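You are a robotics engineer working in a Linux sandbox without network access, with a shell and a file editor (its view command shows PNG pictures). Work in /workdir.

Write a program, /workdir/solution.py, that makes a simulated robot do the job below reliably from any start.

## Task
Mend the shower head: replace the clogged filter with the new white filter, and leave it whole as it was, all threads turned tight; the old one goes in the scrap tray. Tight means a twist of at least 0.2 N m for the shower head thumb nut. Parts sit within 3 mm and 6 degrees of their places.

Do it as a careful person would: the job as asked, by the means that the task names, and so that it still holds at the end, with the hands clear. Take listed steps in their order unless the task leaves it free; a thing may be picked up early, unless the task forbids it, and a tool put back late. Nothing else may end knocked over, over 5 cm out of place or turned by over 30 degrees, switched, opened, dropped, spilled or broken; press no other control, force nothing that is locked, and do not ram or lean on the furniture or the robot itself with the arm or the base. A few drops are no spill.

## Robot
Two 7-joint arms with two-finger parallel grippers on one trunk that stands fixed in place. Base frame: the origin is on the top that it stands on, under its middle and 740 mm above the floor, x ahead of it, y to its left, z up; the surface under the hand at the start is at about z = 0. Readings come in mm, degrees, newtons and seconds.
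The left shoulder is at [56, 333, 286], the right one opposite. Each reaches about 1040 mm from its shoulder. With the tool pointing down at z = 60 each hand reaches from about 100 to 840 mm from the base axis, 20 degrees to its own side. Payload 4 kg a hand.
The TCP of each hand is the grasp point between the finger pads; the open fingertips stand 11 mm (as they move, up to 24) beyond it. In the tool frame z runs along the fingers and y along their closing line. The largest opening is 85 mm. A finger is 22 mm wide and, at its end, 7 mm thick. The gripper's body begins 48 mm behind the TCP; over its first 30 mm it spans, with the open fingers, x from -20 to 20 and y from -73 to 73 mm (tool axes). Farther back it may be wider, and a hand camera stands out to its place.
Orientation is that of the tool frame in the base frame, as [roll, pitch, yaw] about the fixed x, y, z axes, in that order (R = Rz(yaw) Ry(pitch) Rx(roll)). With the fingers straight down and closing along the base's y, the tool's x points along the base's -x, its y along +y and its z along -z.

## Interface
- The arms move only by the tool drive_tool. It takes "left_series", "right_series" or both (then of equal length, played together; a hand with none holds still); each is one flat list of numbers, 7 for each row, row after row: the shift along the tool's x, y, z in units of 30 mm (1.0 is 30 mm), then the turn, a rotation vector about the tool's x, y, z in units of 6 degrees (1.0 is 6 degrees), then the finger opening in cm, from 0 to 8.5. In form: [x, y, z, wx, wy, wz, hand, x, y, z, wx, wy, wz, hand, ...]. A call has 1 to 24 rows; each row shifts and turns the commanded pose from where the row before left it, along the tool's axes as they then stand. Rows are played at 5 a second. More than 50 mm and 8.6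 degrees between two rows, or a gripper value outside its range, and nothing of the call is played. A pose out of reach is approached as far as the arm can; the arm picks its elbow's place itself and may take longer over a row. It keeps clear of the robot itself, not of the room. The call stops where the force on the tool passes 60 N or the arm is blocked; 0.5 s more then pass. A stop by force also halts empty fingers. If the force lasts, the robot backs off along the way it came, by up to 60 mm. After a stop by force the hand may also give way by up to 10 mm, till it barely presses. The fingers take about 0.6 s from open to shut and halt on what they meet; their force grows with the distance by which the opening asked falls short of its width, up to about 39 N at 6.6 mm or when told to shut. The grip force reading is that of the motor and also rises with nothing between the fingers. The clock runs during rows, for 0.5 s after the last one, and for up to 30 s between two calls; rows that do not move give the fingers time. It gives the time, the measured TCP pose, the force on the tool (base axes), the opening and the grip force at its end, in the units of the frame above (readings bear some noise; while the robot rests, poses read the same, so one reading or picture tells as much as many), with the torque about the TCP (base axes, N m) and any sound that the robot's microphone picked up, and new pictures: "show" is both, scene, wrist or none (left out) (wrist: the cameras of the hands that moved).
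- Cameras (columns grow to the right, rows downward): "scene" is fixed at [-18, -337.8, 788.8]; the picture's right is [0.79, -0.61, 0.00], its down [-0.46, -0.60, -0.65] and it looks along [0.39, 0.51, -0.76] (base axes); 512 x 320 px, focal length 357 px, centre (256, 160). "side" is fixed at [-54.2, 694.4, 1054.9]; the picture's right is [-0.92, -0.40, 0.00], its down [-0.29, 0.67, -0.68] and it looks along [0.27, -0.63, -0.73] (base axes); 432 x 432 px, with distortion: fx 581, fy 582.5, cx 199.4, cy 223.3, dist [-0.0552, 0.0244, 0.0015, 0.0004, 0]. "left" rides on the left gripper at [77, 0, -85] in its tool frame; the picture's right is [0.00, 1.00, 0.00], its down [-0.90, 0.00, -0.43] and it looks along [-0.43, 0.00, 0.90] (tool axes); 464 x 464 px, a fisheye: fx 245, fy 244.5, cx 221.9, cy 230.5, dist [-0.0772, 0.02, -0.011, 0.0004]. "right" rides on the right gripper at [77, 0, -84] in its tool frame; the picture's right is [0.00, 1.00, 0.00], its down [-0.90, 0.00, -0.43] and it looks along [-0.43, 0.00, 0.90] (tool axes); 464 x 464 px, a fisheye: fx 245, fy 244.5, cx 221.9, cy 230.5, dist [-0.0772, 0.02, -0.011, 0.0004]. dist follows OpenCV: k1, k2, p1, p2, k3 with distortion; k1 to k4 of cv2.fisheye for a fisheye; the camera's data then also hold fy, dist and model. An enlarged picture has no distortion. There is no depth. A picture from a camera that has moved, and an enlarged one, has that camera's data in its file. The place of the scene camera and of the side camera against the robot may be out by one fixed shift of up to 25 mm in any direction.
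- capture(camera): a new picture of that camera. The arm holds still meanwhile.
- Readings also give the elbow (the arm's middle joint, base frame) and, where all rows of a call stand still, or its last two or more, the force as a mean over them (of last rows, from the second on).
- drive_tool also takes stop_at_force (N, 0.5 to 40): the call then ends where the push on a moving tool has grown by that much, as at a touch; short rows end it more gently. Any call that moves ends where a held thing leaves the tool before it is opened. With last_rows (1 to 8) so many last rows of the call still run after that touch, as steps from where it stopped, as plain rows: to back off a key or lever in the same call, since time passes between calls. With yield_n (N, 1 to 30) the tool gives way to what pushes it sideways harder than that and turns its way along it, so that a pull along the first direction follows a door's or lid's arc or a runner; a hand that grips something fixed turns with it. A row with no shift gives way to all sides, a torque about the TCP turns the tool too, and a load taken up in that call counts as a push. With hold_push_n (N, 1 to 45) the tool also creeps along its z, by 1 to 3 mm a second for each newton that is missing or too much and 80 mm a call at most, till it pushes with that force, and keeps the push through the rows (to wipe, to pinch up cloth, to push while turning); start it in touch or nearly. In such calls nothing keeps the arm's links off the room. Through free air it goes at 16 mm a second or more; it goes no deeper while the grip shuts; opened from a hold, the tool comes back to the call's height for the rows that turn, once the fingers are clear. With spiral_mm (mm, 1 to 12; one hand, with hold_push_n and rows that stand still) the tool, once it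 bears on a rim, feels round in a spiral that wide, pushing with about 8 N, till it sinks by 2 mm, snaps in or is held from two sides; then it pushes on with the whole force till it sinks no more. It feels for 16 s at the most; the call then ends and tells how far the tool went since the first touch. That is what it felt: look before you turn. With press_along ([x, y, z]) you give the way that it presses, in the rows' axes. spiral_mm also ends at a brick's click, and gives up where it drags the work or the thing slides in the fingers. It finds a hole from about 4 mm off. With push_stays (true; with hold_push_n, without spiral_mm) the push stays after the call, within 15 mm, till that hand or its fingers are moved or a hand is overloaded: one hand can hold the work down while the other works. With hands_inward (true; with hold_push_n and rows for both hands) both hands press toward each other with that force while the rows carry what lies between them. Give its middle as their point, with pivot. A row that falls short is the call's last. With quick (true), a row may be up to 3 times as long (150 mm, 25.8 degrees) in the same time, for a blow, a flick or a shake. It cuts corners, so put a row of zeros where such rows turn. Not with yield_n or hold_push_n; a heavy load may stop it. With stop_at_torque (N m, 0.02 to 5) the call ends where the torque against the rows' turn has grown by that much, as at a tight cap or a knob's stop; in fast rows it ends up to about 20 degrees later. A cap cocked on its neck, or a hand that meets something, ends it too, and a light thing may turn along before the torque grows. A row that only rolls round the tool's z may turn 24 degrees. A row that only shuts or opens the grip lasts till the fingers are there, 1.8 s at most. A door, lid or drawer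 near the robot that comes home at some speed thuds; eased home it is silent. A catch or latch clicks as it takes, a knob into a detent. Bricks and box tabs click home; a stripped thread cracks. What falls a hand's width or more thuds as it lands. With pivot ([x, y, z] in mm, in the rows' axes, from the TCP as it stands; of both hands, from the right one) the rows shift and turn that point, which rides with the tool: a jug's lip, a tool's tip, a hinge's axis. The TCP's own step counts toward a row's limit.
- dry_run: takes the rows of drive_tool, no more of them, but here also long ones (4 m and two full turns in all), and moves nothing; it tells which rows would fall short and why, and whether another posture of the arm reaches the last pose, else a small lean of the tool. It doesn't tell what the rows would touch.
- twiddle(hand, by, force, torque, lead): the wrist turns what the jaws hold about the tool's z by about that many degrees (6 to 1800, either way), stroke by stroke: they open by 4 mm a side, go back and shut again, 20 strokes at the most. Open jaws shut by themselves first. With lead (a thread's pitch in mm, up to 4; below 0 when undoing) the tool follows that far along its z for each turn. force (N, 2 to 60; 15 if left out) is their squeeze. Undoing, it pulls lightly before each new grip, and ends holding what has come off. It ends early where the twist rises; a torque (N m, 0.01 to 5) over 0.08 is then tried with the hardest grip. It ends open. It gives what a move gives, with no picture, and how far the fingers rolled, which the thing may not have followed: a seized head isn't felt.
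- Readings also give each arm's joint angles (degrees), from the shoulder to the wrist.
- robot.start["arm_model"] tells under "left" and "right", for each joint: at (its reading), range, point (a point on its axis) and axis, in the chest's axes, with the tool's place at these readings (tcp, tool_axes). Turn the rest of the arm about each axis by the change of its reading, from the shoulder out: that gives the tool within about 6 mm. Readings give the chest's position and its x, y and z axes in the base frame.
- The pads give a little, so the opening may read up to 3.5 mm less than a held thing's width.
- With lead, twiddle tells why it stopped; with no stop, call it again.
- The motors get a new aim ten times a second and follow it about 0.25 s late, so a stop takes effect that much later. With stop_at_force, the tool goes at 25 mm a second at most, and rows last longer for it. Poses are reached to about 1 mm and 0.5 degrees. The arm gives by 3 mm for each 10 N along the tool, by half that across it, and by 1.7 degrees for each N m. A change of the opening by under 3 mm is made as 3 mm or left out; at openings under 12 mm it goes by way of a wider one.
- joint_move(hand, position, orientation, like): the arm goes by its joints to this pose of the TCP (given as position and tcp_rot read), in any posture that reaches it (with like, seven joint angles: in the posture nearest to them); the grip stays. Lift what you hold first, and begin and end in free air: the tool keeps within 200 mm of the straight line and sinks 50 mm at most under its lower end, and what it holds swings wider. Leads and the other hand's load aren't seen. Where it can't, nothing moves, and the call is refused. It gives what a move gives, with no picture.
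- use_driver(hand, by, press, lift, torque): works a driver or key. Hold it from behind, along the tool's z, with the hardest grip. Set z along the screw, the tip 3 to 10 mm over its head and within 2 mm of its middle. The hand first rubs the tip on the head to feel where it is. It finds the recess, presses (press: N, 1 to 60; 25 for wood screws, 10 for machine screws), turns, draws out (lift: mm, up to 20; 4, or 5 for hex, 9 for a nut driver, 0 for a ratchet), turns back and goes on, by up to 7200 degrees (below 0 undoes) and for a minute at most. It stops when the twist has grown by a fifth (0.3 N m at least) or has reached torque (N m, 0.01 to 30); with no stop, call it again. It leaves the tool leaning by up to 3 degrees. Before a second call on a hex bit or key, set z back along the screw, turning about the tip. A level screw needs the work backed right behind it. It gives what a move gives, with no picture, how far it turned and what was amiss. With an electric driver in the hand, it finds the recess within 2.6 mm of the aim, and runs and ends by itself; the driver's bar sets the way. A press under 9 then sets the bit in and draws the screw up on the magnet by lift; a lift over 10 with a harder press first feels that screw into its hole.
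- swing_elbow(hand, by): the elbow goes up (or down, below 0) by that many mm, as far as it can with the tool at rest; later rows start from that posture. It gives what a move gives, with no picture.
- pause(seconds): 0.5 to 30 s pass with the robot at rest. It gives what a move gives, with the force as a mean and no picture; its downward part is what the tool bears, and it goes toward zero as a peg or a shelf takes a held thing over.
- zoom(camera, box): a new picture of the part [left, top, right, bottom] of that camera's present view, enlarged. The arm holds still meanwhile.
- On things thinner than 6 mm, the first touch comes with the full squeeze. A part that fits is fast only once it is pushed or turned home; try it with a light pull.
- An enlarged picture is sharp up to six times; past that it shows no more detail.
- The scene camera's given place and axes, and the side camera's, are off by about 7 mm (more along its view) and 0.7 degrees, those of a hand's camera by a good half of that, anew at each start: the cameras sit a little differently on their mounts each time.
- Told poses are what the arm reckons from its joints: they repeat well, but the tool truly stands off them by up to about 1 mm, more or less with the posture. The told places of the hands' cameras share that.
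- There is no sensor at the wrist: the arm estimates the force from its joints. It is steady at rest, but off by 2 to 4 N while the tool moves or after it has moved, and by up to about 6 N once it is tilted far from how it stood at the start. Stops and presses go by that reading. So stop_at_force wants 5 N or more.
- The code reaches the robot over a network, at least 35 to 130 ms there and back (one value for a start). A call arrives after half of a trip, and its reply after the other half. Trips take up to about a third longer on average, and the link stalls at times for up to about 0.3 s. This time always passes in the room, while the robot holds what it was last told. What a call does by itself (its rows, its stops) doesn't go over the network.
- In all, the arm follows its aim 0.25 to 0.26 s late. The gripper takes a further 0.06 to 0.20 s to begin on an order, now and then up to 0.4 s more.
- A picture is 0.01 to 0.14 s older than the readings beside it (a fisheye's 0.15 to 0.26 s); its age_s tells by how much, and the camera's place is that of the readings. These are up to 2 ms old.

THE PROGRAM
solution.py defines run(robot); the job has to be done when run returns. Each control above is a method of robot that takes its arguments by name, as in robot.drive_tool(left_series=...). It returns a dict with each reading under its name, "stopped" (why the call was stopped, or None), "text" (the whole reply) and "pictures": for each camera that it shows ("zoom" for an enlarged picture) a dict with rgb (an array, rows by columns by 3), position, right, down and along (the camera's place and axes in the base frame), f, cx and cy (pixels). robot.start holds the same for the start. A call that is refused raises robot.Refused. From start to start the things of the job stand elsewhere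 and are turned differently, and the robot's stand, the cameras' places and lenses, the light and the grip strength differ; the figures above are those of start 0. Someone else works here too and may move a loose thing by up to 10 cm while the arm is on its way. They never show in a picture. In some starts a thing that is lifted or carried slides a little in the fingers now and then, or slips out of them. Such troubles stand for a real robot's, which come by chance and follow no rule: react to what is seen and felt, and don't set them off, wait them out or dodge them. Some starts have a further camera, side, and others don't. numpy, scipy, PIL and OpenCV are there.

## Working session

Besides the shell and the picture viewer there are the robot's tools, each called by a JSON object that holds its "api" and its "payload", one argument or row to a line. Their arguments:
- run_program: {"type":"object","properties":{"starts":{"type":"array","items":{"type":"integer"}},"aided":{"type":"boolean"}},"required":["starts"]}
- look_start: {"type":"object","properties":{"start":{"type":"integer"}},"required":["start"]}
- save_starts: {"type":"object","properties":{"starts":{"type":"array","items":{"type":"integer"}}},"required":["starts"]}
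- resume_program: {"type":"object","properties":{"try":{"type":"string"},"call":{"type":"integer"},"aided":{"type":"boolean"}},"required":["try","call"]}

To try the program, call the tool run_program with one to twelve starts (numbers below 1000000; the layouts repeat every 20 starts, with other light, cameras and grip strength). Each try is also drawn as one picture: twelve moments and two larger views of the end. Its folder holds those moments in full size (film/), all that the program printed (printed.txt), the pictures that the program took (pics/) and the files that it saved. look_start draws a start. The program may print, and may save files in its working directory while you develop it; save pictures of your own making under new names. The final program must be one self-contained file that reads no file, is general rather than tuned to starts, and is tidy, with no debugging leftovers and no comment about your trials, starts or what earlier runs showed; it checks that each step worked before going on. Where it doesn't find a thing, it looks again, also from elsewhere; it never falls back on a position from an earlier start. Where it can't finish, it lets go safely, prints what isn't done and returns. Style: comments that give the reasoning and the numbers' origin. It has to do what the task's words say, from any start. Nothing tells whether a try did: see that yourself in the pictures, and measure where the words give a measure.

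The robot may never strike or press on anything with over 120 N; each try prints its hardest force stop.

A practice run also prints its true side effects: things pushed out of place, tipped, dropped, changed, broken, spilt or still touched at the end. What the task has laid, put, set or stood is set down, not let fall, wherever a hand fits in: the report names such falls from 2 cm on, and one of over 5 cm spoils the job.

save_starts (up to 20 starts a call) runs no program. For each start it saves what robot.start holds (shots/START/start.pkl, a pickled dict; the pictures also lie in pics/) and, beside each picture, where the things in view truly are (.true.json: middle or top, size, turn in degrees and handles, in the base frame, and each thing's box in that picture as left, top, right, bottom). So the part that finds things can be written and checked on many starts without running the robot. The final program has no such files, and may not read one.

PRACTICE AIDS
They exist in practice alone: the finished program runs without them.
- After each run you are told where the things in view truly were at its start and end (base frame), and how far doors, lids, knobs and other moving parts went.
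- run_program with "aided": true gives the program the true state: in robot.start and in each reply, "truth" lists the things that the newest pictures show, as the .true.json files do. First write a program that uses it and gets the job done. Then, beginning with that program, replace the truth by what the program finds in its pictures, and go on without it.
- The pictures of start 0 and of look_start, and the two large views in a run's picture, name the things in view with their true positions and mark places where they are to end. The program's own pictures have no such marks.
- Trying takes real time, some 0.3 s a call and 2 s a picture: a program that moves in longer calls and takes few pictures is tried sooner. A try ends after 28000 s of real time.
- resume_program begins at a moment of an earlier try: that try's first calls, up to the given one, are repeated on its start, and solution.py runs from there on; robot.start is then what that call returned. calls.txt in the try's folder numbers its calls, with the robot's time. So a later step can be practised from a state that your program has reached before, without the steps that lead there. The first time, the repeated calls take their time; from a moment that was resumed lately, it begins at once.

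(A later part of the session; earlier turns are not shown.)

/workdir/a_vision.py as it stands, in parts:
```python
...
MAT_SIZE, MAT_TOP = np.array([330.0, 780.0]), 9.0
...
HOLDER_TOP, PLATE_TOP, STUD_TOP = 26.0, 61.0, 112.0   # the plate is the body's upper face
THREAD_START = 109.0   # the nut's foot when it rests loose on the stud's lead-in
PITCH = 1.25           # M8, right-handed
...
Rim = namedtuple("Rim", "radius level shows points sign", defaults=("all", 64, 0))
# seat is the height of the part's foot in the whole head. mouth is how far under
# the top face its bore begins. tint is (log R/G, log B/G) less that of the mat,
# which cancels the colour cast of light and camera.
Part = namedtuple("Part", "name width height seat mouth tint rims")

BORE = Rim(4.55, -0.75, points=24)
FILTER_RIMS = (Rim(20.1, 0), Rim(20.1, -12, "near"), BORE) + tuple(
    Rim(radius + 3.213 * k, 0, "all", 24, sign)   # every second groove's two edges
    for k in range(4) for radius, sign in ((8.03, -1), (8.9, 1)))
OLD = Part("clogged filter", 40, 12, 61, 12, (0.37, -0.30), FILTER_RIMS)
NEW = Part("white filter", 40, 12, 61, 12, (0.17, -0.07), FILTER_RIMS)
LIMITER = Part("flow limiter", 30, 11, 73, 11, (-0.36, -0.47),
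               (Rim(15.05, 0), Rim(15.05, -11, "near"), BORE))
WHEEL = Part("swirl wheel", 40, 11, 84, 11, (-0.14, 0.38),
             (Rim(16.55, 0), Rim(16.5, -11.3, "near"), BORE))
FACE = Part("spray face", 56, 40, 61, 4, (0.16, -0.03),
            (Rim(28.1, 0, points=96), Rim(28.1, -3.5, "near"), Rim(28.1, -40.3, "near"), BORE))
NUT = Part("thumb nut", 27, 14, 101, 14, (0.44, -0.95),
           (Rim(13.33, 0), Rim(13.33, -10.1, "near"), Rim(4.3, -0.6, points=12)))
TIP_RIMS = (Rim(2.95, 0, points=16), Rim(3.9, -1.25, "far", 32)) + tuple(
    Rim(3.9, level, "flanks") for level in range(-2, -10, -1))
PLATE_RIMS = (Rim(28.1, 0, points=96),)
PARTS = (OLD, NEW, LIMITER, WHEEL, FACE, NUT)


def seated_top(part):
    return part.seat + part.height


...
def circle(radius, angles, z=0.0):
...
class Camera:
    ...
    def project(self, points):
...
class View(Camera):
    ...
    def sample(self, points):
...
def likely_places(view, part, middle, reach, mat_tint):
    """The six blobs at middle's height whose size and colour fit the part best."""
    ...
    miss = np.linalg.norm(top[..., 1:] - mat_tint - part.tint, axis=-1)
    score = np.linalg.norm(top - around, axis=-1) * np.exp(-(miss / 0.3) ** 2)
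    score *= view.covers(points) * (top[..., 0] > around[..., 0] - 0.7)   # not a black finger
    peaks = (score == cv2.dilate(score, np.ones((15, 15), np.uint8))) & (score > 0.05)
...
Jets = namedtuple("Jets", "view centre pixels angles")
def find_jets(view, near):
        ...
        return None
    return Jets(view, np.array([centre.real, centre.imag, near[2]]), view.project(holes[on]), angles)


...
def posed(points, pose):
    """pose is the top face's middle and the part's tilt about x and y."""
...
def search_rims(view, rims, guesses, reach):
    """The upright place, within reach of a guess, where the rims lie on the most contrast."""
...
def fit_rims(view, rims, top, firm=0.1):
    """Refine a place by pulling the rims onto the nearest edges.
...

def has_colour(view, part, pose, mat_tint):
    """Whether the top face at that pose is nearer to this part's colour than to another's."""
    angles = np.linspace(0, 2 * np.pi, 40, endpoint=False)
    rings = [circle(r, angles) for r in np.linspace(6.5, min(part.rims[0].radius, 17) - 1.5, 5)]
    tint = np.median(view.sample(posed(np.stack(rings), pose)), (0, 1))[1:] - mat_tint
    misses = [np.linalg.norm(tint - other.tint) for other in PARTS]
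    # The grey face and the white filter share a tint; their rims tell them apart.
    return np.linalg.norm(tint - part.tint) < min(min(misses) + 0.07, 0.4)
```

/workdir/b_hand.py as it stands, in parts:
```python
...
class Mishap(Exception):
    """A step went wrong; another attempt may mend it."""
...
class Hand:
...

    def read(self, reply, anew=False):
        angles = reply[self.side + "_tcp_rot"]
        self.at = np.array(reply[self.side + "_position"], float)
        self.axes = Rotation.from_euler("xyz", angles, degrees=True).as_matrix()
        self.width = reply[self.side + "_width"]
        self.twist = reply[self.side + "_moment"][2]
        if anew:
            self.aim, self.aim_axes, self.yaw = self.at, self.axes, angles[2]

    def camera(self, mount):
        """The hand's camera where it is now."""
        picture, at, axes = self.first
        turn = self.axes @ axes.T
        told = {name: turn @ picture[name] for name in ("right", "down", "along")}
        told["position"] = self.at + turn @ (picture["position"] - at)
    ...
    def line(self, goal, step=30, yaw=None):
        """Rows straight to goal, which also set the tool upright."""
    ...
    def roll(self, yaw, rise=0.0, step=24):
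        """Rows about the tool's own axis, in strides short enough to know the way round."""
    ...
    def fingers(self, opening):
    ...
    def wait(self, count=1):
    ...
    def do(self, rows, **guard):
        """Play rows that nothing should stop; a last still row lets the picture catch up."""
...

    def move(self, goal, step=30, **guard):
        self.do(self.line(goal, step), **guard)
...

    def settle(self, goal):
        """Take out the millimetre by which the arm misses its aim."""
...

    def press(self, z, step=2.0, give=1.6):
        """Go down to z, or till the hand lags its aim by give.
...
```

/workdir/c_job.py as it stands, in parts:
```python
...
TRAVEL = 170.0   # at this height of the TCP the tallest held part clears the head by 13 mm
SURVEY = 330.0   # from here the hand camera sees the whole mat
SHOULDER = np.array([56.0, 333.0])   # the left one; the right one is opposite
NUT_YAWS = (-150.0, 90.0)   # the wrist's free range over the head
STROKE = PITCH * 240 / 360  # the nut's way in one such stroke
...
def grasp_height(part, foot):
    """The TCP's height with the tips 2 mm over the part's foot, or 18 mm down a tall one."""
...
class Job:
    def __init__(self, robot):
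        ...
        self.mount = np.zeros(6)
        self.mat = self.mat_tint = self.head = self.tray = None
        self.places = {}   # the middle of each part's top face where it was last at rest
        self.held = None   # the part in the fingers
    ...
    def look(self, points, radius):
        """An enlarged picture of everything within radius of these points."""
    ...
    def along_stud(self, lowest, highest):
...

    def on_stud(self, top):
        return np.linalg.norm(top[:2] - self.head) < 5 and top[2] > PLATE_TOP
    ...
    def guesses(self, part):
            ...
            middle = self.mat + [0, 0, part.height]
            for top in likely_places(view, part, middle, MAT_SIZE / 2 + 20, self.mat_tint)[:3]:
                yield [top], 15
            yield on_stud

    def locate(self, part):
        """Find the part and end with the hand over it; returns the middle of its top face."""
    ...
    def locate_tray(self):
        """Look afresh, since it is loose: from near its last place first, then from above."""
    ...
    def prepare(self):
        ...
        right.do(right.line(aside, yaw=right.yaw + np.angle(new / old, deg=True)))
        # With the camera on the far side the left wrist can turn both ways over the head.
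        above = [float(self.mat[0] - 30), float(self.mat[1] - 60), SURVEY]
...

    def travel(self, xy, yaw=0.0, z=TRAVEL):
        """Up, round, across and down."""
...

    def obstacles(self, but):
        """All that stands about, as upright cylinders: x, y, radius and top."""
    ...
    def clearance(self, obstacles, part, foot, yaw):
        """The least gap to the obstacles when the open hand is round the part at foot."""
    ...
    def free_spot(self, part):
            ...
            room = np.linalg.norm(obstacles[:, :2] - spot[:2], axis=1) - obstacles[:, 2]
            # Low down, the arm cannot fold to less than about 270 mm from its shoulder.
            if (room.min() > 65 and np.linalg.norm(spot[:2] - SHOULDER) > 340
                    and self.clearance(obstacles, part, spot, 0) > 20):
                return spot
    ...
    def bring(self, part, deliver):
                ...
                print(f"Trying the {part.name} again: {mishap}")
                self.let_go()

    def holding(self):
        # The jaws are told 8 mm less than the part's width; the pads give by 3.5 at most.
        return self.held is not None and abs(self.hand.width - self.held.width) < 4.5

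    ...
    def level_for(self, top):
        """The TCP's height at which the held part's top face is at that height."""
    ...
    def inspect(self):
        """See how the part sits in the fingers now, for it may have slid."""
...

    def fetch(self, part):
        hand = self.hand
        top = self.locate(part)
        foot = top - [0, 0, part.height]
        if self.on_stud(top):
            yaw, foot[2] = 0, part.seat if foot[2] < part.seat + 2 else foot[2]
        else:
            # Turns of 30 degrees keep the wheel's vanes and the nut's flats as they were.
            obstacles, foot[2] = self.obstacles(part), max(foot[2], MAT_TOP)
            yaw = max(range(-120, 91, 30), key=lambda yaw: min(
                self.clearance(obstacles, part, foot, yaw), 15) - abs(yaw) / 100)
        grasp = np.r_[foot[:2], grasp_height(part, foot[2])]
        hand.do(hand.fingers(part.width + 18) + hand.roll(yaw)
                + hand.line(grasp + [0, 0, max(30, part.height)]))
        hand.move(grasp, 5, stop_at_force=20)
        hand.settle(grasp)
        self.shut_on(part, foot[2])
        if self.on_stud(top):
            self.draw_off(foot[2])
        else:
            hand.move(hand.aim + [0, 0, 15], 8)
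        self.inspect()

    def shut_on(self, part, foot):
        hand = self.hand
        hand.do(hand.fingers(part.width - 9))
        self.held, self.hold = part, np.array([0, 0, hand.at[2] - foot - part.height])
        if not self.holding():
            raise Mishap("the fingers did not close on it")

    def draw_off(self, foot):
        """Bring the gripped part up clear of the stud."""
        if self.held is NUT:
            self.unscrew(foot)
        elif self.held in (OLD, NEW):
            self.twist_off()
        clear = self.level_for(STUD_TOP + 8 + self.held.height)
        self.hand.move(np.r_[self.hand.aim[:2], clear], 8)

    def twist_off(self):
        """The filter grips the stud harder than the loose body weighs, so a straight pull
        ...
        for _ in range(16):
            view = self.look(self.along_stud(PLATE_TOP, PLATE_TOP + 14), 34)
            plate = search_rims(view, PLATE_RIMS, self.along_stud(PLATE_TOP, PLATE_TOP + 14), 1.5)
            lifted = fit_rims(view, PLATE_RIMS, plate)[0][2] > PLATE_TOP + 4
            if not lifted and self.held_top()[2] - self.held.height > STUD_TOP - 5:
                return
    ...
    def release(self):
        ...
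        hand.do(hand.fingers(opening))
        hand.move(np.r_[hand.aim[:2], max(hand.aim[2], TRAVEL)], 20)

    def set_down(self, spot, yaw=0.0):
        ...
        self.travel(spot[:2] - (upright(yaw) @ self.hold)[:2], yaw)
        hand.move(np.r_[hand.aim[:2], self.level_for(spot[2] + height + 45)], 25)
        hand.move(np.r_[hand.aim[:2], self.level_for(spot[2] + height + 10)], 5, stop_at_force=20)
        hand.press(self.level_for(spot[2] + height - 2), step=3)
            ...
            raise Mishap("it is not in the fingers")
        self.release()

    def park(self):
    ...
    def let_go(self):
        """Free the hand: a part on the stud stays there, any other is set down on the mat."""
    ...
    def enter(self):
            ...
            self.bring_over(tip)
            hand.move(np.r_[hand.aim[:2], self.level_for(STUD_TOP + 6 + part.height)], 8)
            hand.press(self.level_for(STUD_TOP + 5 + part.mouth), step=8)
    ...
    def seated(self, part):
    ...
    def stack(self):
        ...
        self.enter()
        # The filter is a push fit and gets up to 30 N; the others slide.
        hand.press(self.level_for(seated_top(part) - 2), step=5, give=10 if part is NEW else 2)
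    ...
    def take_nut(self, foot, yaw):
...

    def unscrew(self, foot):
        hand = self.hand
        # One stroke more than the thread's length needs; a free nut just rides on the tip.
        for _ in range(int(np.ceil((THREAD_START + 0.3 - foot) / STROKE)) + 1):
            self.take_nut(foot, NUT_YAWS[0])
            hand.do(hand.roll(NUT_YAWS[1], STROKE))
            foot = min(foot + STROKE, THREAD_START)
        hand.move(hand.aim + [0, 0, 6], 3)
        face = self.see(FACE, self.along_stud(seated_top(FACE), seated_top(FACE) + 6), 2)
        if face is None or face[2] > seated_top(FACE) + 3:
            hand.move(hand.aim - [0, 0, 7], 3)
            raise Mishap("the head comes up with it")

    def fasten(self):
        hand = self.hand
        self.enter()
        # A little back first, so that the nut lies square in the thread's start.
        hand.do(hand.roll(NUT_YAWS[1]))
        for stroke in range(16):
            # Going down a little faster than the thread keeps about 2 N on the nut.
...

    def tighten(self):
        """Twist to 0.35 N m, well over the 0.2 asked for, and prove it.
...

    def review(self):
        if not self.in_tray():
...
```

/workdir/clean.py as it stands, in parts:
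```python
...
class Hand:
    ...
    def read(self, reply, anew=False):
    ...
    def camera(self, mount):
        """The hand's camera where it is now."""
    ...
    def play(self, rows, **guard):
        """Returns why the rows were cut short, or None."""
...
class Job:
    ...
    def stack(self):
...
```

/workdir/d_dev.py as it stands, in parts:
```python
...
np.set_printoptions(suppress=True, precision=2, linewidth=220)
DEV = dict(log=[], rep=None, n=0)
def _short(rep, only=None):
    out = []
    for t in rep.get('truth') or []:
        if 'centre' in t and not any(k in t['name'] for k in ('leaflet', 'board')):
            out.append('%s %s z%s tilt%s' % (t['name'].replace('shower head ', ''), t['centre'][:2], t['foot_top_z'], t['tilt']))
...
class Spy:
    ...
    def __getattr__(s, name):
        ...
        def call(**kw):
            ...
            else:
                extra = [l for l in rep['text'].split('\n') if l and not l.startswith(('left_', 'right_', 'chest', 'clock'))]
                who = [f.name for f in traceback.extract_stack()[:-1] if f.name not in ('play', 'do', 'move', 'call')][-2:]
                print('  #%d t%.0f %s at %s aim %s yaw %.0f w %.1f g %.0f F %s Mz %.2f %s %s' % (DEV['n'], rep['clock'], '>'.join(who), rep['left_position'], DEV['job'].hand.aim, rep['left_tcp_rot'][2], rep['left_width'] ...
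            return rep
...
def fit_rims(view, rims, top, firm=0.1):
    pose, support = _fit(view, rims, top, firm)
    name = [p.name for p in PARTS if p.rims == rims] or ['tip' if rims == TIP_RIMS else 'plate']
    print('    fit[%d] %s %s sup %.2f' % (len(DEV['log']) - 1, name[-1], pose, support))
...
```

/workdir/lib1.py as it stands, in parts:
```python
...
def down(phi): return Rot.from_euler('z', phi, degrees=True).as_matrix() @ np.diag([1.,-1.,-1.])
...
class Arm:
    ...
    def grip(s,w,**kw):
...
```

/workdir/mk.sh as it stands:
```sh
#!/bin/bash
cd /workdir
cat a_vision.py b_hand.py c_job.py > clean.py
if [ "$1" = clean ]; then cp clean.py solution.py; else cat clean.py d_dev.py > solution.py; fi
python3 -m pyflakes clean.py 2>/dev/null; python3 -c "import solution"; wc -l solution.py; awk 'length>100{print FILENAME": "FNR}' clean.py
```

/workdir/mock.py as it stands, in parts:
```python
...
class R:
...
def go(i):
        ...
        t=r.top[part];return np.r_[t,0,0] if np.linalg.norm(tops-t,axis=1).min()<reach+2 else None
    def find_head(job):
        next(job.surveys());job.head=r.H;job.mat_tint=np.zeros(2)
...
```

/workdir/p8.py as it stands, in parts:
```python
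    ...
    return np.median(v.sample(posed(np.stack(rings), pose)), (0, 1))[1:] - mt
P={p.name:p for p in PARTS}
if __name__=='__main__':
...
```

```bash
cd /workdir && python3 - <<'E'
import re
s=open('a_vision.py').read()
old=s[s.index("# seat is the height of the part's foot"):s.index("def seated_top")]
new='''# seat is the height of the part's foot in the whole head. mouth is how far under
# the top face its bore begins. tint is (log R/G, log B/G) less that of the mat,
# which cancels the colour cast of light and camera.
Part = namedtuple("Part", "name width height seat mouth tint rims")

BORE = Rim(4.5, -0.75, points=24)
FILTER_RIMS = (Rim(20, 0), Rim(20, -12, "near"), BORE) + tuple(
    Rim(radius + 3.2 * k, 0, "all", 24, sign)   # every second groove's two edges
    for k in range(4) for radius, sign in ((8, -1), (8.85, 1)))
OLD = Part("clogged filter", 40, 12, 61, 12, (0.37, -0.30), FILTER_RIMS)
NEW = Part("white filter", 40, 12, 61, 12, (0.15, -0.05), FILTER_RIMS)
LIMITER = Part("flow limiter", 30, 11, 73, 11, (-0.33, -0.40),
               (Rim(15, 0), Rim(15, -11, "near"), BORE))
WHEEL = Part("swirl wheel", 40, 11, 84, 11, (-0.14, 0.38),
             (Rim(16.5, 0), Rim(16.45, -11.3, "near"), BORE))
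FACE = Part("spray face", 56, 40, 61, 4, (0.12, 0.02),
            (Rim(28, 0, points=96), Rim(28, -3.5, "near"), Rim(28, -40.3, "near"), BORE))
NUT = Part("thumb nut", 27, 14, 101, 14, (0.35, -0.75),
           (Rim(13.26, 0), Rim(13.26, -10.1, "near"), Rim(4.3, -0.6, points=12)))
TIP_RIMS = (Rim(2.95, 0, points=16), Rim(3.9, -1.25, "far", 32)) + tuple(
    Rim(3.9, level, "flanks") for level in range(-2, -10, -1))
PLATE_RIMS = (Rim(28, 0, points=96),)
MATT = (OLD, NEW, LIMITER, WHEEL)
SHINY = (FACE, NUT)   # they mirror what is near, so their tint is only a hint


'''
s=s.replace(old,new)
s=s.replace("""    score = np.linalg.norm(top - around, axis=-1) * np.exp(-(miss / 0.3) ** 2)
""","""    spread = 0.5 if part in SHINY else 0.3
    score = np.linalg.norm(top - around, axis=-1) * np.exp(-(miss / spread) ** 2)
""")
old=s[s.index("def has_colour"):]
new='''def has_colour(view, part, pose, mat_tint):
    """Whether the top face at that pose is nearer to this part's colour than to another's."""
    if part in SHINY:
        return True
    angles = np.linspace(0, 2 * np.pi, 40, endpoint=False)
    rings = [circle(r, angles) for r in np.linspace(6.5, min(part.rims[0].radius, 17) - 1.5, 5)]
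    tint = np.median(view.sample(posed(np.stack(rings), pose)), (0, 1))[1:] - mat_tint
    return part is min(MATT, key=lambda other: np.linalg.norm(tint - other.tint))
'''
s=s.replace(old,new)
s=s.replace("""    return Jets(view, np.array([centre.real, centre.imag, near[2]]), view.project(holes[on]), angles)
""","""    middle = np.array([centre.real, centre.imag, near[2]])
    return Jets(view, middle, view.project(holes[on]), angles)
""")
open('a_vision.py','w').write(s)
E
sed -i 's/for p in PARTS}/for p in MATT+SHINY}/' p8.py
cat > p10.py <<'E'
from p8 import *
import sys
st={}
for d in sorted(glob.glob('runs/'+sys.argv[1]+'*')):
    for e in pickle.load(open(d+'/log.pkl','rb')):
        if e['tag'][-2]!='capture' or e['tint'] is None or e['at'][2]<300: continue
        v=view(e)
        for part in MATT+SHINY:
            for t in e['truth'] or []:
                if part.name in t['name'] and 'centre' in t and t['foot_top_z'][0]<15:
                    c=likely_places(v,part,e['mat']+[0,0,part.height],MAT_SIZE/2+20,e['tint'])
                    dd=np.linalg.norm(c[:,:2]-t['centre'][:2],axis=1) if len(c) else np.array([99])
                    st.setdefault((part.name,d[-7:]),[]).append(int(dd.argmin()) if dd.min()<12 else -1)
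for k in sorted(st): print(k,''.join('x' if r<0 else str(r) for r in st[k]))
E
python3 p10.py 010; cat p3.py
```

```text
import pickle,json,glob,sys,time
import a_vision as V
from a_vision import *
np.set_printoptions(suppress=True,precision=2,linewidth=200)
Z=np.zeros(6)
def truth(i):
    T={}
    for f in glob.glob(f'/workdir/shots/{i}/pics/*.true.json'):
        for t in json.load(open(f))['things']:
            if 'centre' in t: T[t['name']]=t
    return T
for i in range(20):
    S=pickle.load(open(f'shots/{i}/start.pkl','rb'))
    T=truth(i)
    if i==0: print({k:(v['centre'],v['size']) for k,v in T.items()})
    vs=[View(S['pictures'][c],Z) for c in('right','left')]
    m=find_mat(vs);H=np.array([v for k,v in T.items() if 'nut' in k][0]['centre'])
    v=vs[0];P=plane(m,MAT_SIZE/2-20,10);mt=np.median(v.sample(P)[v.covers(P)],0)[1:]
    tr=find_tray(v,m,MAT_SIZE/2+60,mt)
    c=likely_places(v,NUT,m+[0,0,106],MAT_SIZE/2,mt);f=likely_places(v,NEW,m+[0,0,12],MAT_SIZE/2+20,mt)
    F=np.array([v for k,v in T.items() if 'white' in k][0]['centre'])
    print(i,'mat',m[:2]-H[:2]-[30,0],[None if (q:=find_mat([w])) is None else q[:2]-m[:2] for w in vs],mt,'tray',tr and (tr[0]-H[:2]-[-20,-280],round(tr[1])),'nut',np.linalg.norm((c-H)[:,:2],axis=1).round(),'filter',np.linalg.norm((f-F)[:,:2],axis=1).round())
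```

```bash
cd /workdir && sed -i "s/e\['tag'\]\[-2\]!='capture'/'capture' not in e['tag']/" p10.py && python3 p10.py 010; python3 p3.py | cut -c1-250 | sed -e 's/.*nut/nut/' | tail -20
```

```text
('clogged filter', '_start0') 002000200
('clogged filter', '_start3') 0003000200200
('flow limiter', '_start3') 0
('spray face', '_start3') 1
('swirl wheel', '_start3') x
('thumb nut', '_start3') 000
('thumb nut', '_start5') 000000000000000000000000
('thumb nut', '_start9') 00x000x000x000x0
('white filter', '_start0') 00
('white filter', '_start1') 000
('white filter', '_start3') 000
('white filter', '_start5') 00000500050004000500050005
('white filter', '_start9') 000005000x000x0004
('white filter', 'start19') 000
nut [ 7. 68.] filter [  1. 184. 166. 241. 255. 242.]
nut [  9. 188. 356. 222.  65.  60.] filter [  8. 219. 171. 258. 193.  91.]
nut [  5. 241. 378.  58.  61. 402.] filter [  3. 201. 148. 158. 239.  80.]
nut [  9. 257.  69. 405. 204.] filter [  4. 159. 199. 209. 166. 202.]
nut [ 15.  88.  95. 378.] filter [  2. 231. 241. 312. 244. 225.]
nut [ 8. 67.] filter [  5. 197. 177. 156. 163. 172.]
nut [  8. 255. 388. 180.  63. 316.] filter [275. 265.   1. 138. 242. 183.]
nut [ 10. 227. 187. 391.  68. 334.] filter [  5. 198. 169. 173. 236.  84.]
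nut [  9. 252. 405. 196.  67. 354.] filter [  4. 160. 208. 123. 150. 197.]
nut [ 2. 60. 59.] filter [  1. 218. 189. 220. 235. 201.]
nut [  4. 254.  68.  66.] filter [  3. 177. 225. 213. 228. 154.]
nut [  5. 254.  66. 222.] filter [  5. 225. 140. 178. 356. 200.]
nut [ 4. 53. 57.] filter [  5. 211. 146. 157. 247.  59.]
nut [  3.  69. 411. 194. 201.] filter [  5. 152. 145. 186. 171. 252.]
nut [ 3. 60. 59.] filter [  1. 190. 170. 134. 165.  46.]
nut [  8. 247.  55.] filter [  9. 179. 141. 185. 146. 153.]
nut [  3. 248. 396.  62. 189. 350.] filter [  6. 237. 183. 487. 242.  81.]
nut [  7. 262.  68. 388. 205.] filter [  4. 165. 214. 205. 462. 211.]
nut [10. 90.] filter [  3. 183. 125. 193. 248.  42.]
nut [ 15. 257.  83. 218. 395. 204.] filter [  7. 167. 182. 165. 106. 257.]
```

```bash
cd /workdir && python3 - <<'E'
s=open('b_hand.py').read()
old=s[s.index("    def read(self, reply"):s.index("    def camera(self")]
new='''    def read(self, reply, anew=False):
        self.angles = reply[self.side + "_tcp_rot"]
        self.at = np.array(reply[self.side + "_position"], float)
        self.axes = Rotation.from_euler("xyz", self.angles, degrees=True).as_matrix()
        self.width = reply[self.side + "_width"]
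        self.twist = reply[self.side + "_moment"][2]
        if anew:
            self.aim_here()

    def aim_here(self):
        """After a stop or a move of the robot's own, the rows go on from where the hand is."""
        self.aim, self.aim_axes, self.yaw = self.at, self.axes, self.angles[2]

'''
s=s.replace(old,new)
old=s[s.index("    def move(self, goal"):s.index("    def settle(self")]
new='''    def go(self, rows, **guard):
        """Play rows that end in free air, and check that the hand got there."""
        self.do(rows, **guard)
        if np.linalg.norm(self.at - self.aim) > 5:
            self.aim_here()
            raise Mishap("the hand did not get there")
        # Rounding lets the reckoned aim creep off the robot's own, while the measured pose
        # scatters about it; halfway between them is the better guess.
        self.aim = (self.aim + self.at) / 2
        self.aim_axes = Rotation.from_matrix([self.aim_axes, self.axes]).mean().as_matrix()

    def move(self, goal, step=30, **guard):
        self.go(self.line(goal, step), **guard)

    def move_to_level(self, z, step=30, **guard):
        self.move(np.r_[self.aim[:2], z], step, **guard)

'''
s=s.replace(old,new)
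s=s.replace("def press(self, z, step=2.0, give=1.6):","def press(self, z, step=2.0, give=2.0):")
open('b_hand.py','w').write(s)

s=open('c_job.py').read()
def rep(a,b,new):
    global s
    i=s.index(a);j=s.index(b,i) if b else len(s)
    s=s[:i]+new+s[j:]
def sub(a,b):
    global s
    assert a in s,a
    s=s.replace(a,b)
sub("        self.mat = self.mat_tint = self.head = self.tray = None\n","        self.mat = self.mat_tint = self.head = self.tray = self.posture = None\n")
sub("""    def on_stud(self, top):""",'''    def head_is_lifted(self, rims, level):
        """Whether the body has come up with the held part, seen on rims that belong at level."""
        tops = self.along_stud(level, level + 14)
        view = self.look(tops, 34)
        return fit_rims(view, rims, search_rims(view, rims, tops, 1.5))[0][2] > level + 3

    def on_stud(self, top):''')
sub("""            for top in likely_places(view, part, middle, MAT_SIZE / 2 + 20, self.mat_tint)[:3]:
                yield [top], 15
""","""            for top in likely_places(view, part, middle, MAT_SIZE / 2 + 20, self.mat_tint)[:3]:
                if np.linalg.norm(top[:2] - SHOULDER) > FOLDED:
                    yield [top], 15
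""")
sub("NUT_YAWS =","FOLDED = 240.0   # low down, the elbow's range lets the hand come this near to the shoulder\nNUT_YAWS =")
rep("        # With the camera on the far side the left wrist","    def find_head",'''        self.take_posture()
        self.find_head()
        self.places = {part: np.r_[self.head, seated_top(part)]
                       for part in (OLD, LIMITER, WHEEL, FACE, NUT)}
        self.locate_tray()
        self.locate(NEW)   # nothing comes apart before the new filter is known to be there

''')
rep("    def travel(self","    def obstacles",'''    def take_posture(self):
        """Go high over the mat, always with the same joint angles, for the elbow wanders.

        With the camera on the far side the wrist can turn both ways over the head.
        """
        self.hand.move_to_level(SURVEY)
        like = {"like": self.posture} if self.posture else {}
        above = [float(self.mat[0] - 30), float(self.mat[1] - 60), SURVEY]
        reply = self.robot.joint_move(hand="left", position=above, orientation=[180, 0, 0], **like)
        self.hand.read(reply, anew=True)
        self.posture = self.posture or reply["left_joint angles"]

    def travel(self, xy, yaw=0.0, z=TRAVEL):
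        """Up, round, across and down."""
        hand = self.hand
        level = max(z, TRAVEL)
        rows = hand.line(np.r_[hand.aim[:2], level], 25) if hand.aim[2] < level - 1 else []
        hand.go(rows + hand.roll(yaw) + hand.line(np.r_[xy, level]))
        if z < level:
            hand.move_to_level(z)

''')
rep("            # Low down, the arm cannot fold","                    and self.clearance",'''            # It has to stay within reach even if someone moves it by 10 cm.
            if (room.min() > 65 and np.linalg.norm(spot[:2] - SHOULDER) > FOLDED + 100
''')
sub("""                self.let_go()

    def holding(self):
        # The jaws are told 8 mm less""","""                self.let_go()
                self.take_posture()

    def holding(self):
        # The jaws are told 13 mm less""")
rep("    def fetch(self","    def twist_off",'''    def fetch(self, part):
        hand = self.hand
        top = self.locate(part)
        foot, yaw = top[2] - part.height, 0
        if self.on_stud(top):
            foot = part.seat if foot < part.seat + 2 else foot
        else:
            # Turns of 30 degrees keep the wheel's vanes and the nut's flats as they were.
            obstacles, foot = self.obstacles(part), max(foot, MAT_TOP)
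            yaw = max(range(-120, 91, 30), key=lambda yaw: min(
                self.clearance(obstacles, part, np.r_[top[:2], foot], yaw), 15) - abs(yaw) / 100)
        level = grasp_height(part, foot)
        hand.go(hand.fingers(part.width + 18) + hand.roll(yaw)
                + hand.line(np.r_[top[:2], level + max(30, part.height)]))
        top = self.see(part, top, 6)   # a last look, from near
        if top is None:
            raise Mishap("it has been moved")
        hand.move(np.r_[top[:2], level], 5, stop_at_force=20)
        hand.settle(np.r_[top[:2], level])
        self.shut_on(part, foot)
        if self.on_stud(top):
            self.draw_off(foot)
        else:
            hand.move_to_level(level + 15, 8)
        self.inspect()

    def shut_on(self, part, foot):
        hand = self.hand
        hand.do(hand.fingers(part.width - 13))
        self.held, self.hold = part, np.array([0, 0, hand.at[2] - foot - part.height])
        if not self.holding():
            raise Mishap("the fingers did not close on it")

    def draw_off(self, foot):
        """Bring the gripped part up clear of the stud."""
        if self.held is NUT:
            self.unscrew(foot)
        elif self.held in (OLD, NEW):
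            self.twist_off()
        self.hand.move_to_level(self.level_for(STUD_TOP + 8 + self.held.height), 8)

''')
rep("            view = self.look(self.along_stud(PLATE_TOP","            if not lifted and",'''            lifted = self.head_is_lifted(PLATE_RIMS, PLATE_TOP)
''')
sub("hand.move(np.r_[hand.aim[:2], max(hand.aim[2], TRAVEL)], 20)","hand.move_to_level(max(hand.aim[2], TRAVEL), 20)")
sub("hand.move(np.r_[hand.aim[:2], self.level_for(spot[2] + height + 45)], 25)","hand.move_to_level(self.level_for(spot[2] + height + 45), 25)")
sub("hand.move(np.r_[hand.aim[:2], self.level_for(spot[2] + height + 10)], 5, stop_at_force=20)","hand.move_to_level(self.level_for(spot[2] + height + 10), 5, stop_at_force=20)")
sub("hand.move(np.r_[hand.aim[:2], self.level_for(STUD_TOP + 6 + part.height)], 8)","hand.move_to_level(self.level_for(STUD_TOP + 6 + part.height), 8)")
rep("        # The filter is a push fit","        self.release()\n        if not self.seated",'''        # The filter is a push fit and gets up to 25 N; the others slide.
        hand.press(self.level_for(seated_top(part) - 2), step=5, give=8 if part is NEW else 2.5)
        hand.move_to_level(hand.at[2] - 0.5)   # ease off, or the hand would sink as it opens
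''')
rep("    def unscrew(self","    def fasten",'''    def unscrew(self, foot):
        """Turn the nut off, stroke by stroke.

        A nut that is off its thread may topple from opening jaws, so near the thread's end
        a trial lift comes before each new grip. The loose head is too light to be felt.
        """
        hand = self.hand
        for _ in range(20):
            self.take_nut(foot, NUT_YAWS[0])
            hand.do(hand.roll(NUT_YAWS[1], STROKE))
            foot = max(self.inspect()[2] - NUT.height, NUT.seat)
            if foot > THREAD_START - 2:
                hand.move(hand.aim + [0, 0, 6], 3)
                if not self.head_is_lifted(FACE.rims, seated_top(FACE)):
                    return
                hand.move(hand.aim - [0, 0, 6], 3)
        raise Mishap("it does not come off the thread")

''')
rep("    def tighten(self","    def review",'''    def bears_twist(self):
        """Whether the nut stands a twist that is safely over the 0.2 N m asked for.

        The wrist's torque estimate wanders by 0.2 N m as the arm moves. But when the jaws
        open the arm stays put, so the drop in the reading is what the nut really bore.
        """
        hand = self.hand
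        self.take_nut(NUT.seat + 0.5, 30)
        slack = hand.twist
        for yaw in range(21, 10, -2):   # the first 6 degrees only take up the holder's play
            hand.do(hand.roll(yaw, step=4) + hand.wait())
            if hand.twist - slack > 0.36:
                break
        loaded, self.held = hand.twist, None
        hand.do(hand.fingers(NUT.width + 9) + hand.wait(2))
        return loaded - hand.twist > 0.27

    def tighten(self):
        self.places[NUT] = np.r_[self.head, seated_top(NUT)]
        for _ in range(6):
            self.take_nut(NUT.seat + 0.5, 30)
            reply = self.robot.twiddle(hand="left", by=720, torque=0.35, lead=PITCH)
            self.hand.read(reply, anew=True)
            if self.bears_twist():
                self.release()
                if not self.seated(NUT):
                    raise Mishap("it is tight before it is home")
                return
        raise Mishap("it does not get tight")

''')
open('c_job.py','w').write(s)

s=open('a_vision.py').read()
sub("THREAD_START = 109.0","THREAD_START = 108.5")
open('a_vision.py','w').write(s)

s=open('d_dev.py').read()
sub("DEV = dict(log=[], rep=None, n=0)","""DEV = dict(log=[], rep=None, n=0)
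import builtins
def print(*a):
    with open('log.txt', 'a') as f: builtins.print(*a, file=f)
    if str(a[0]).startswith(('Trying', 'Stopped', 'Not done', 'Done', 'The hand')): builtins.print('#%d' % DEV['n'], *a)""")
sub("('left_', 'right_', 'chest', 'clock')","('left_', 'right_', 'chest', 'clock', 'left joints allow', 'right joints allow')")
sub("('play', 'do', 'move', 'call')","('play', 'do', 'go', 'move', 'move_to_level', 'call')")
sub("""extra if extra else ''))""","""extra if extra else ''), ('q %s' % np.round(rep['left_joint angles']).astype(int)) if who[-1] in ('travel', 'take_posture') else '')""")
sub("for p in PARTS if","for p in MATT + SHINY if")
sub("name = [p.name for","name = [p.name.replace('white ', '') for")
open('d_dev.py','w').write(s)
E
grep -n PARTS *.py | grep -v "^clean\|^solution"; ./mk.sh; cat mock.py | head -80
```

```text
mock.py:15:        s.top={p:np.r_[s.H,S.seated_top(p)] for p in S.PARTS};s.top[S.NEW]=T['white filter']+[0,0,6]
1035 solution.py
"""Kinematic mock: checks row limits and the program's logic, with vision replaced by the model's truth."""
import sys,pickle,json,glob,numpy as np
from scipy.spatial.transform import Rotation as Rot
import clean as S
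np.set_printoptions(suppress=True,precision=1)
class Refused(Exception): pass
class R:
    Refused=Refused
    def __init__(s,i):
        s.start=pickle.load(open(f'shots/{i}/start.pkl','rb'));T={}
        for f in glob.glob(f'shots/{i}/pics/*.true.json'):
            for t in json.load(open(f))['things']:
                if 'centre' in t: T[t['name']]=np.array(t['centre'])
        s.H=T['shower head thumb nut'][:2];s.tray=T['scrap tray'][:2]
        s.top={p:np.r_[s.H,S.seated_top(p)] for p in S.PARTS};s.top[S.NEW]=T['white filter']+[0,0,6]
        s.p={k:np.array(s.start[k+'_position']) for k in('left','right')};s.at=dict(s.p)
        s.R={k:Rot.from_euler('xyz',s.start[k+'_tcp_rot'],degrees=True).as_matrix() for k in s.p}
        s.w=85.;s.held=None;s.t=0;s.n=0;s.pics=0;s.M=0
    def rep(s,stopped=None):
        d=dict(stopped=stopped,clock=s.t,text='')
        for k in s.p:
            d[k+'_position']=list(s.at[k].round(1));d[k+'_tcp_rot']=list(Rot.from_matrix(s.R[k]).as_euler('xyz',degrees=True).round(1))
            d[k+'_width']=s.held.width-.5 if s.held else s.w;d[k+'_moment']=[0,0,s.M if s.held else 0];d[k+'_contact_force']=[0,0,0];d[k+'_grip_force']=0
        return d
    def floor(s,part,xy):
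        if np.linalg.norm(xy-s.H)<5: return s.nutfoot if part is S.NUT else part.seat
        return 13 if np.linalg.norm(xy-s.tray)<30 else 9
    nutfoot=101.
    def drive_tool(s,left_series=None,right_series=None,**kw):
        k='left' if left_series else 'right';rows=np.reshape(left_series or right_series,(-1,7));assert 1<=len(rows)<=24;s.n+=1;s.t+=.6
        for r in rows:
            d,w=r[:3]*30,r[3:6]*6;s.t+=.2
            rollonly=np.hypot(*w[:2])<1e-3 and np.linalg.norm(d)<1.51
            assert np.linalg.norm(d)<=50 and np.linalg.norm(w)<=(24.0001 if rollonly else 8.6) and 0<=r[6]<=8.5,(d,w)
            s.p[k]=s.p[k]+s.R[k]@d;s.R[k]=s.R[k]@Rot.from_rotvec(w,degrees=True).as_matrix();s.at[k]=s.p[k].copy()
            if k=='right':continue
            if abs(s.w-r[6]*10)>1:s.t+=.6
            s.w=r[6]*10
            if s.held and s.w>s.held.width: s.held=None
            if not s.held:
                for p,t in s.top.items():
                    if np.linalg.norm(t[:2]-s.p[k][:2])<6 and abs(S.grasp_height(p,t[2]-p.height)-s.p[k][2])<4 and s.w<p.width: s.held=p;s.off=t-s.p[k]
            else:
                t=s.p[k]+s.off
                if s.held is S.NUT and np.linalg.norm(t[:2]-s.H)<5 and t[2]-14<110.5:
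                    s.nutfoot=min(109,s.nutfoot-w[2]/360*1.25);s.M=s.M*(abs(w[2])<.01)
                    if s.nutfoot<101: s.nutfoot=101;s.M=.4
                    if s.nutfoot<109: t[2]=s.nutfoot+14
                t[2]=max(t[2],s.floor(s.held,t[:2])+s.held.height);s.top[s.held]=t;s.at[k]=t-s.off
        return s.rep()
    def joint_move(s,hand,position,orientation):
        s.p[hand]=np.array(position);s.at[hand]=s.p[hand];s.R[hand]=Rot.from_euler('xyz',orientation,degrees=True).as_matrix();s.t+=9;return s.rep()
    def twiddle(s,**kw): s.nutfoot=101;s.top[S.NUT][2]=115;s.held=None;s.w=36;s.t+=25;return s.rep('tight')
    def zoom(s,camera,box):
        assert 0<=box[0]<box[2]<=464 and 0<=box[1]<box[3]<=464,box;s.pics+=1
        return dict(pictures=dict(zoom=s.start['pictures']['left']))
    def capture(s,camera): s.pics+=1;return dict(pictures=s.start['pictures'])
def go(i):
    r=R(i)
    def see(job,part,tops,reach):
        tops=np.atleast_2d(tops);job.look(np.r_[tops,tops-[0,0,part.height]],part.width/2+reach+4)
        t=r.top[part];return np.r_[t,0,0] if np.linalg.norm(tops-t,axis=1).min()<reach+2 else None
    def find_head(job):
        next(job.surveys());job.head=r.H;job.mat_tint=np.zeros(2)
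        for x,z,yaw in((-35,210,0),(0,160,90),(0,160,-150),(0,160,-60),(0,145,0)): job.travel(r.H+[x,0],yaw,z);job.look(np.r_[r.H,101],42)
    S.Job.see=see;S.Job.find_head=find_head
    S.find_tray=lambda *a:(r.tray,180.);S.likely_places=lambda v,p,*a:[r.top[p]]
    S.search_rims=lambda v,rims,g,reach:np.atleast_2d(g)[0];S.fit_rims=lambda v,rims,t,firm=0:(np.r_[t,0,0],.9)
    old=S.Job.free_spot
    def fs(job,part): q=old(job,part);spots.append(q[:2]-r.H);return q
    spots=[];S.Job.free_spot=fs
    S.run(r);S.Job.free_spot=old
    print(i,r.H,'t %.0f calls %d pics %d'%(r.t,r.n,r.pics),spots,{p.name:t[2].round(1) for p,t in r.top.items()} if i==0 else '')
for i in (0,1,5,9,19,3): go(i)
```

```bash
cd /workdir && python3 - <<'E'
s=open('c_job.py').read()
def sub(a,b):
    global s
    assert a in s,a
    s=s.replace(a,b)
sub("        self.hand.move_to_level(SURVEY)\n","        hand = self.hand\n        hand.play(hand.line(np.r_[hand.aim[:2], SURVEY]))\n")
sub("""**like)
        self.hand.read(reply, anew=True)""","""**like)
        hand.read(reply, anew=True)""")
sub("""            self.take_nut(foot, NUT_YAWS[0])
            hand.do(hand.roll(NUT_YAWS[1], STROKE))
""","""            hand.do(hand.roll(NUT_YAWS[1], STROKE))
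""")
sub("""                hand.move(hand.aim - [0, 0, 6], 3)
""","""                hand.move(hand.aim - [0, 0, 6], 3)
            self.take_nut(foot, NUT_YAWS[0])
""")
sub("def unscrew(self, foot):","def unscrew(self):")
sub("self.unscrew(foot)","self.unscrew()")
sub("def draw_off(self, foot):","def draw_off(self):")
sub("self.draw_off(foot)","self.draw_off()")
open('c_job.py','w').write(s)
s=open('mock.py').read()
sub("S.PARTS","S.MATT+S.SHINY")
sub("def joint_move(s,hand,position,orientation):","def joint_move(s,hand,position,orientation,like=None):")
sub("d[k+'_grip_force']=0","d[k+'_grip_force']=0;d[k+'_joint angles']=[0]*7")
open('mock.py','w').write(s)
E
./mk.sh && python3 mock.py
```

```text
1036 solution.py
Done: the white filter is in, the nut is tight and the clogged filter is in the tray.
0 [330. 110.] t 505 calls 275 pics 91 [array([ 60., 120.]), array([110.,  50.]), array([ 70., 200.]), array([110., -50.])] {'clogged filter': np.float64(25.0), 'white filter': np.float64(73.0), 'flow limiter': np.float64(84.0), 'swirl wheel': np.float64(95.0), 'spray face': np.float64(101.0), 'thumb nut': np.float64(115.0)}
Done: the white filter is in, the nut is tight and the clogged filter is in the tray.
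1 [330. 210.] t 509 calls 275 pics 91 [array([ 75., 110.]), array([115.,  40.]), array([ 65., 190.]), array([ 35., 270.])] 
Done: the white filter is in, the nut is tight and the clogged filter is in the tray.
5 [280. 160.] t 505 calls 275 pics 91 [array([110., 100.]), array([120., 190.]), array([120.,  20.]), array([100., -70.])] 
Done: the white filter is in, the nut is tight and the clogged filter is in the tray.
9 [280. 110.] t 504 calls 275 pics 91 [array([90., 90.]), array([120., 170.]), array([120.,  10.]), array([ 90., -80.])] 
Done: the white filter is in, the nut is tight and the clogged filter is in the tray.
19 [330. 260.] t 507 calls 275 pics 91 [array([ 70., 115.]), array([110.,  45.]), array([ 50., 195.]), array([130., 225.])] 
Done: the white filter is in, the nut is tight and the clogged filter is in the tray.
3 [330. 160.] t 505 calls 275 pics 91 [array([ 65., 125.]), array([105.,  55.]), array([ 65., 205.]), array([115., -45.])] 
```

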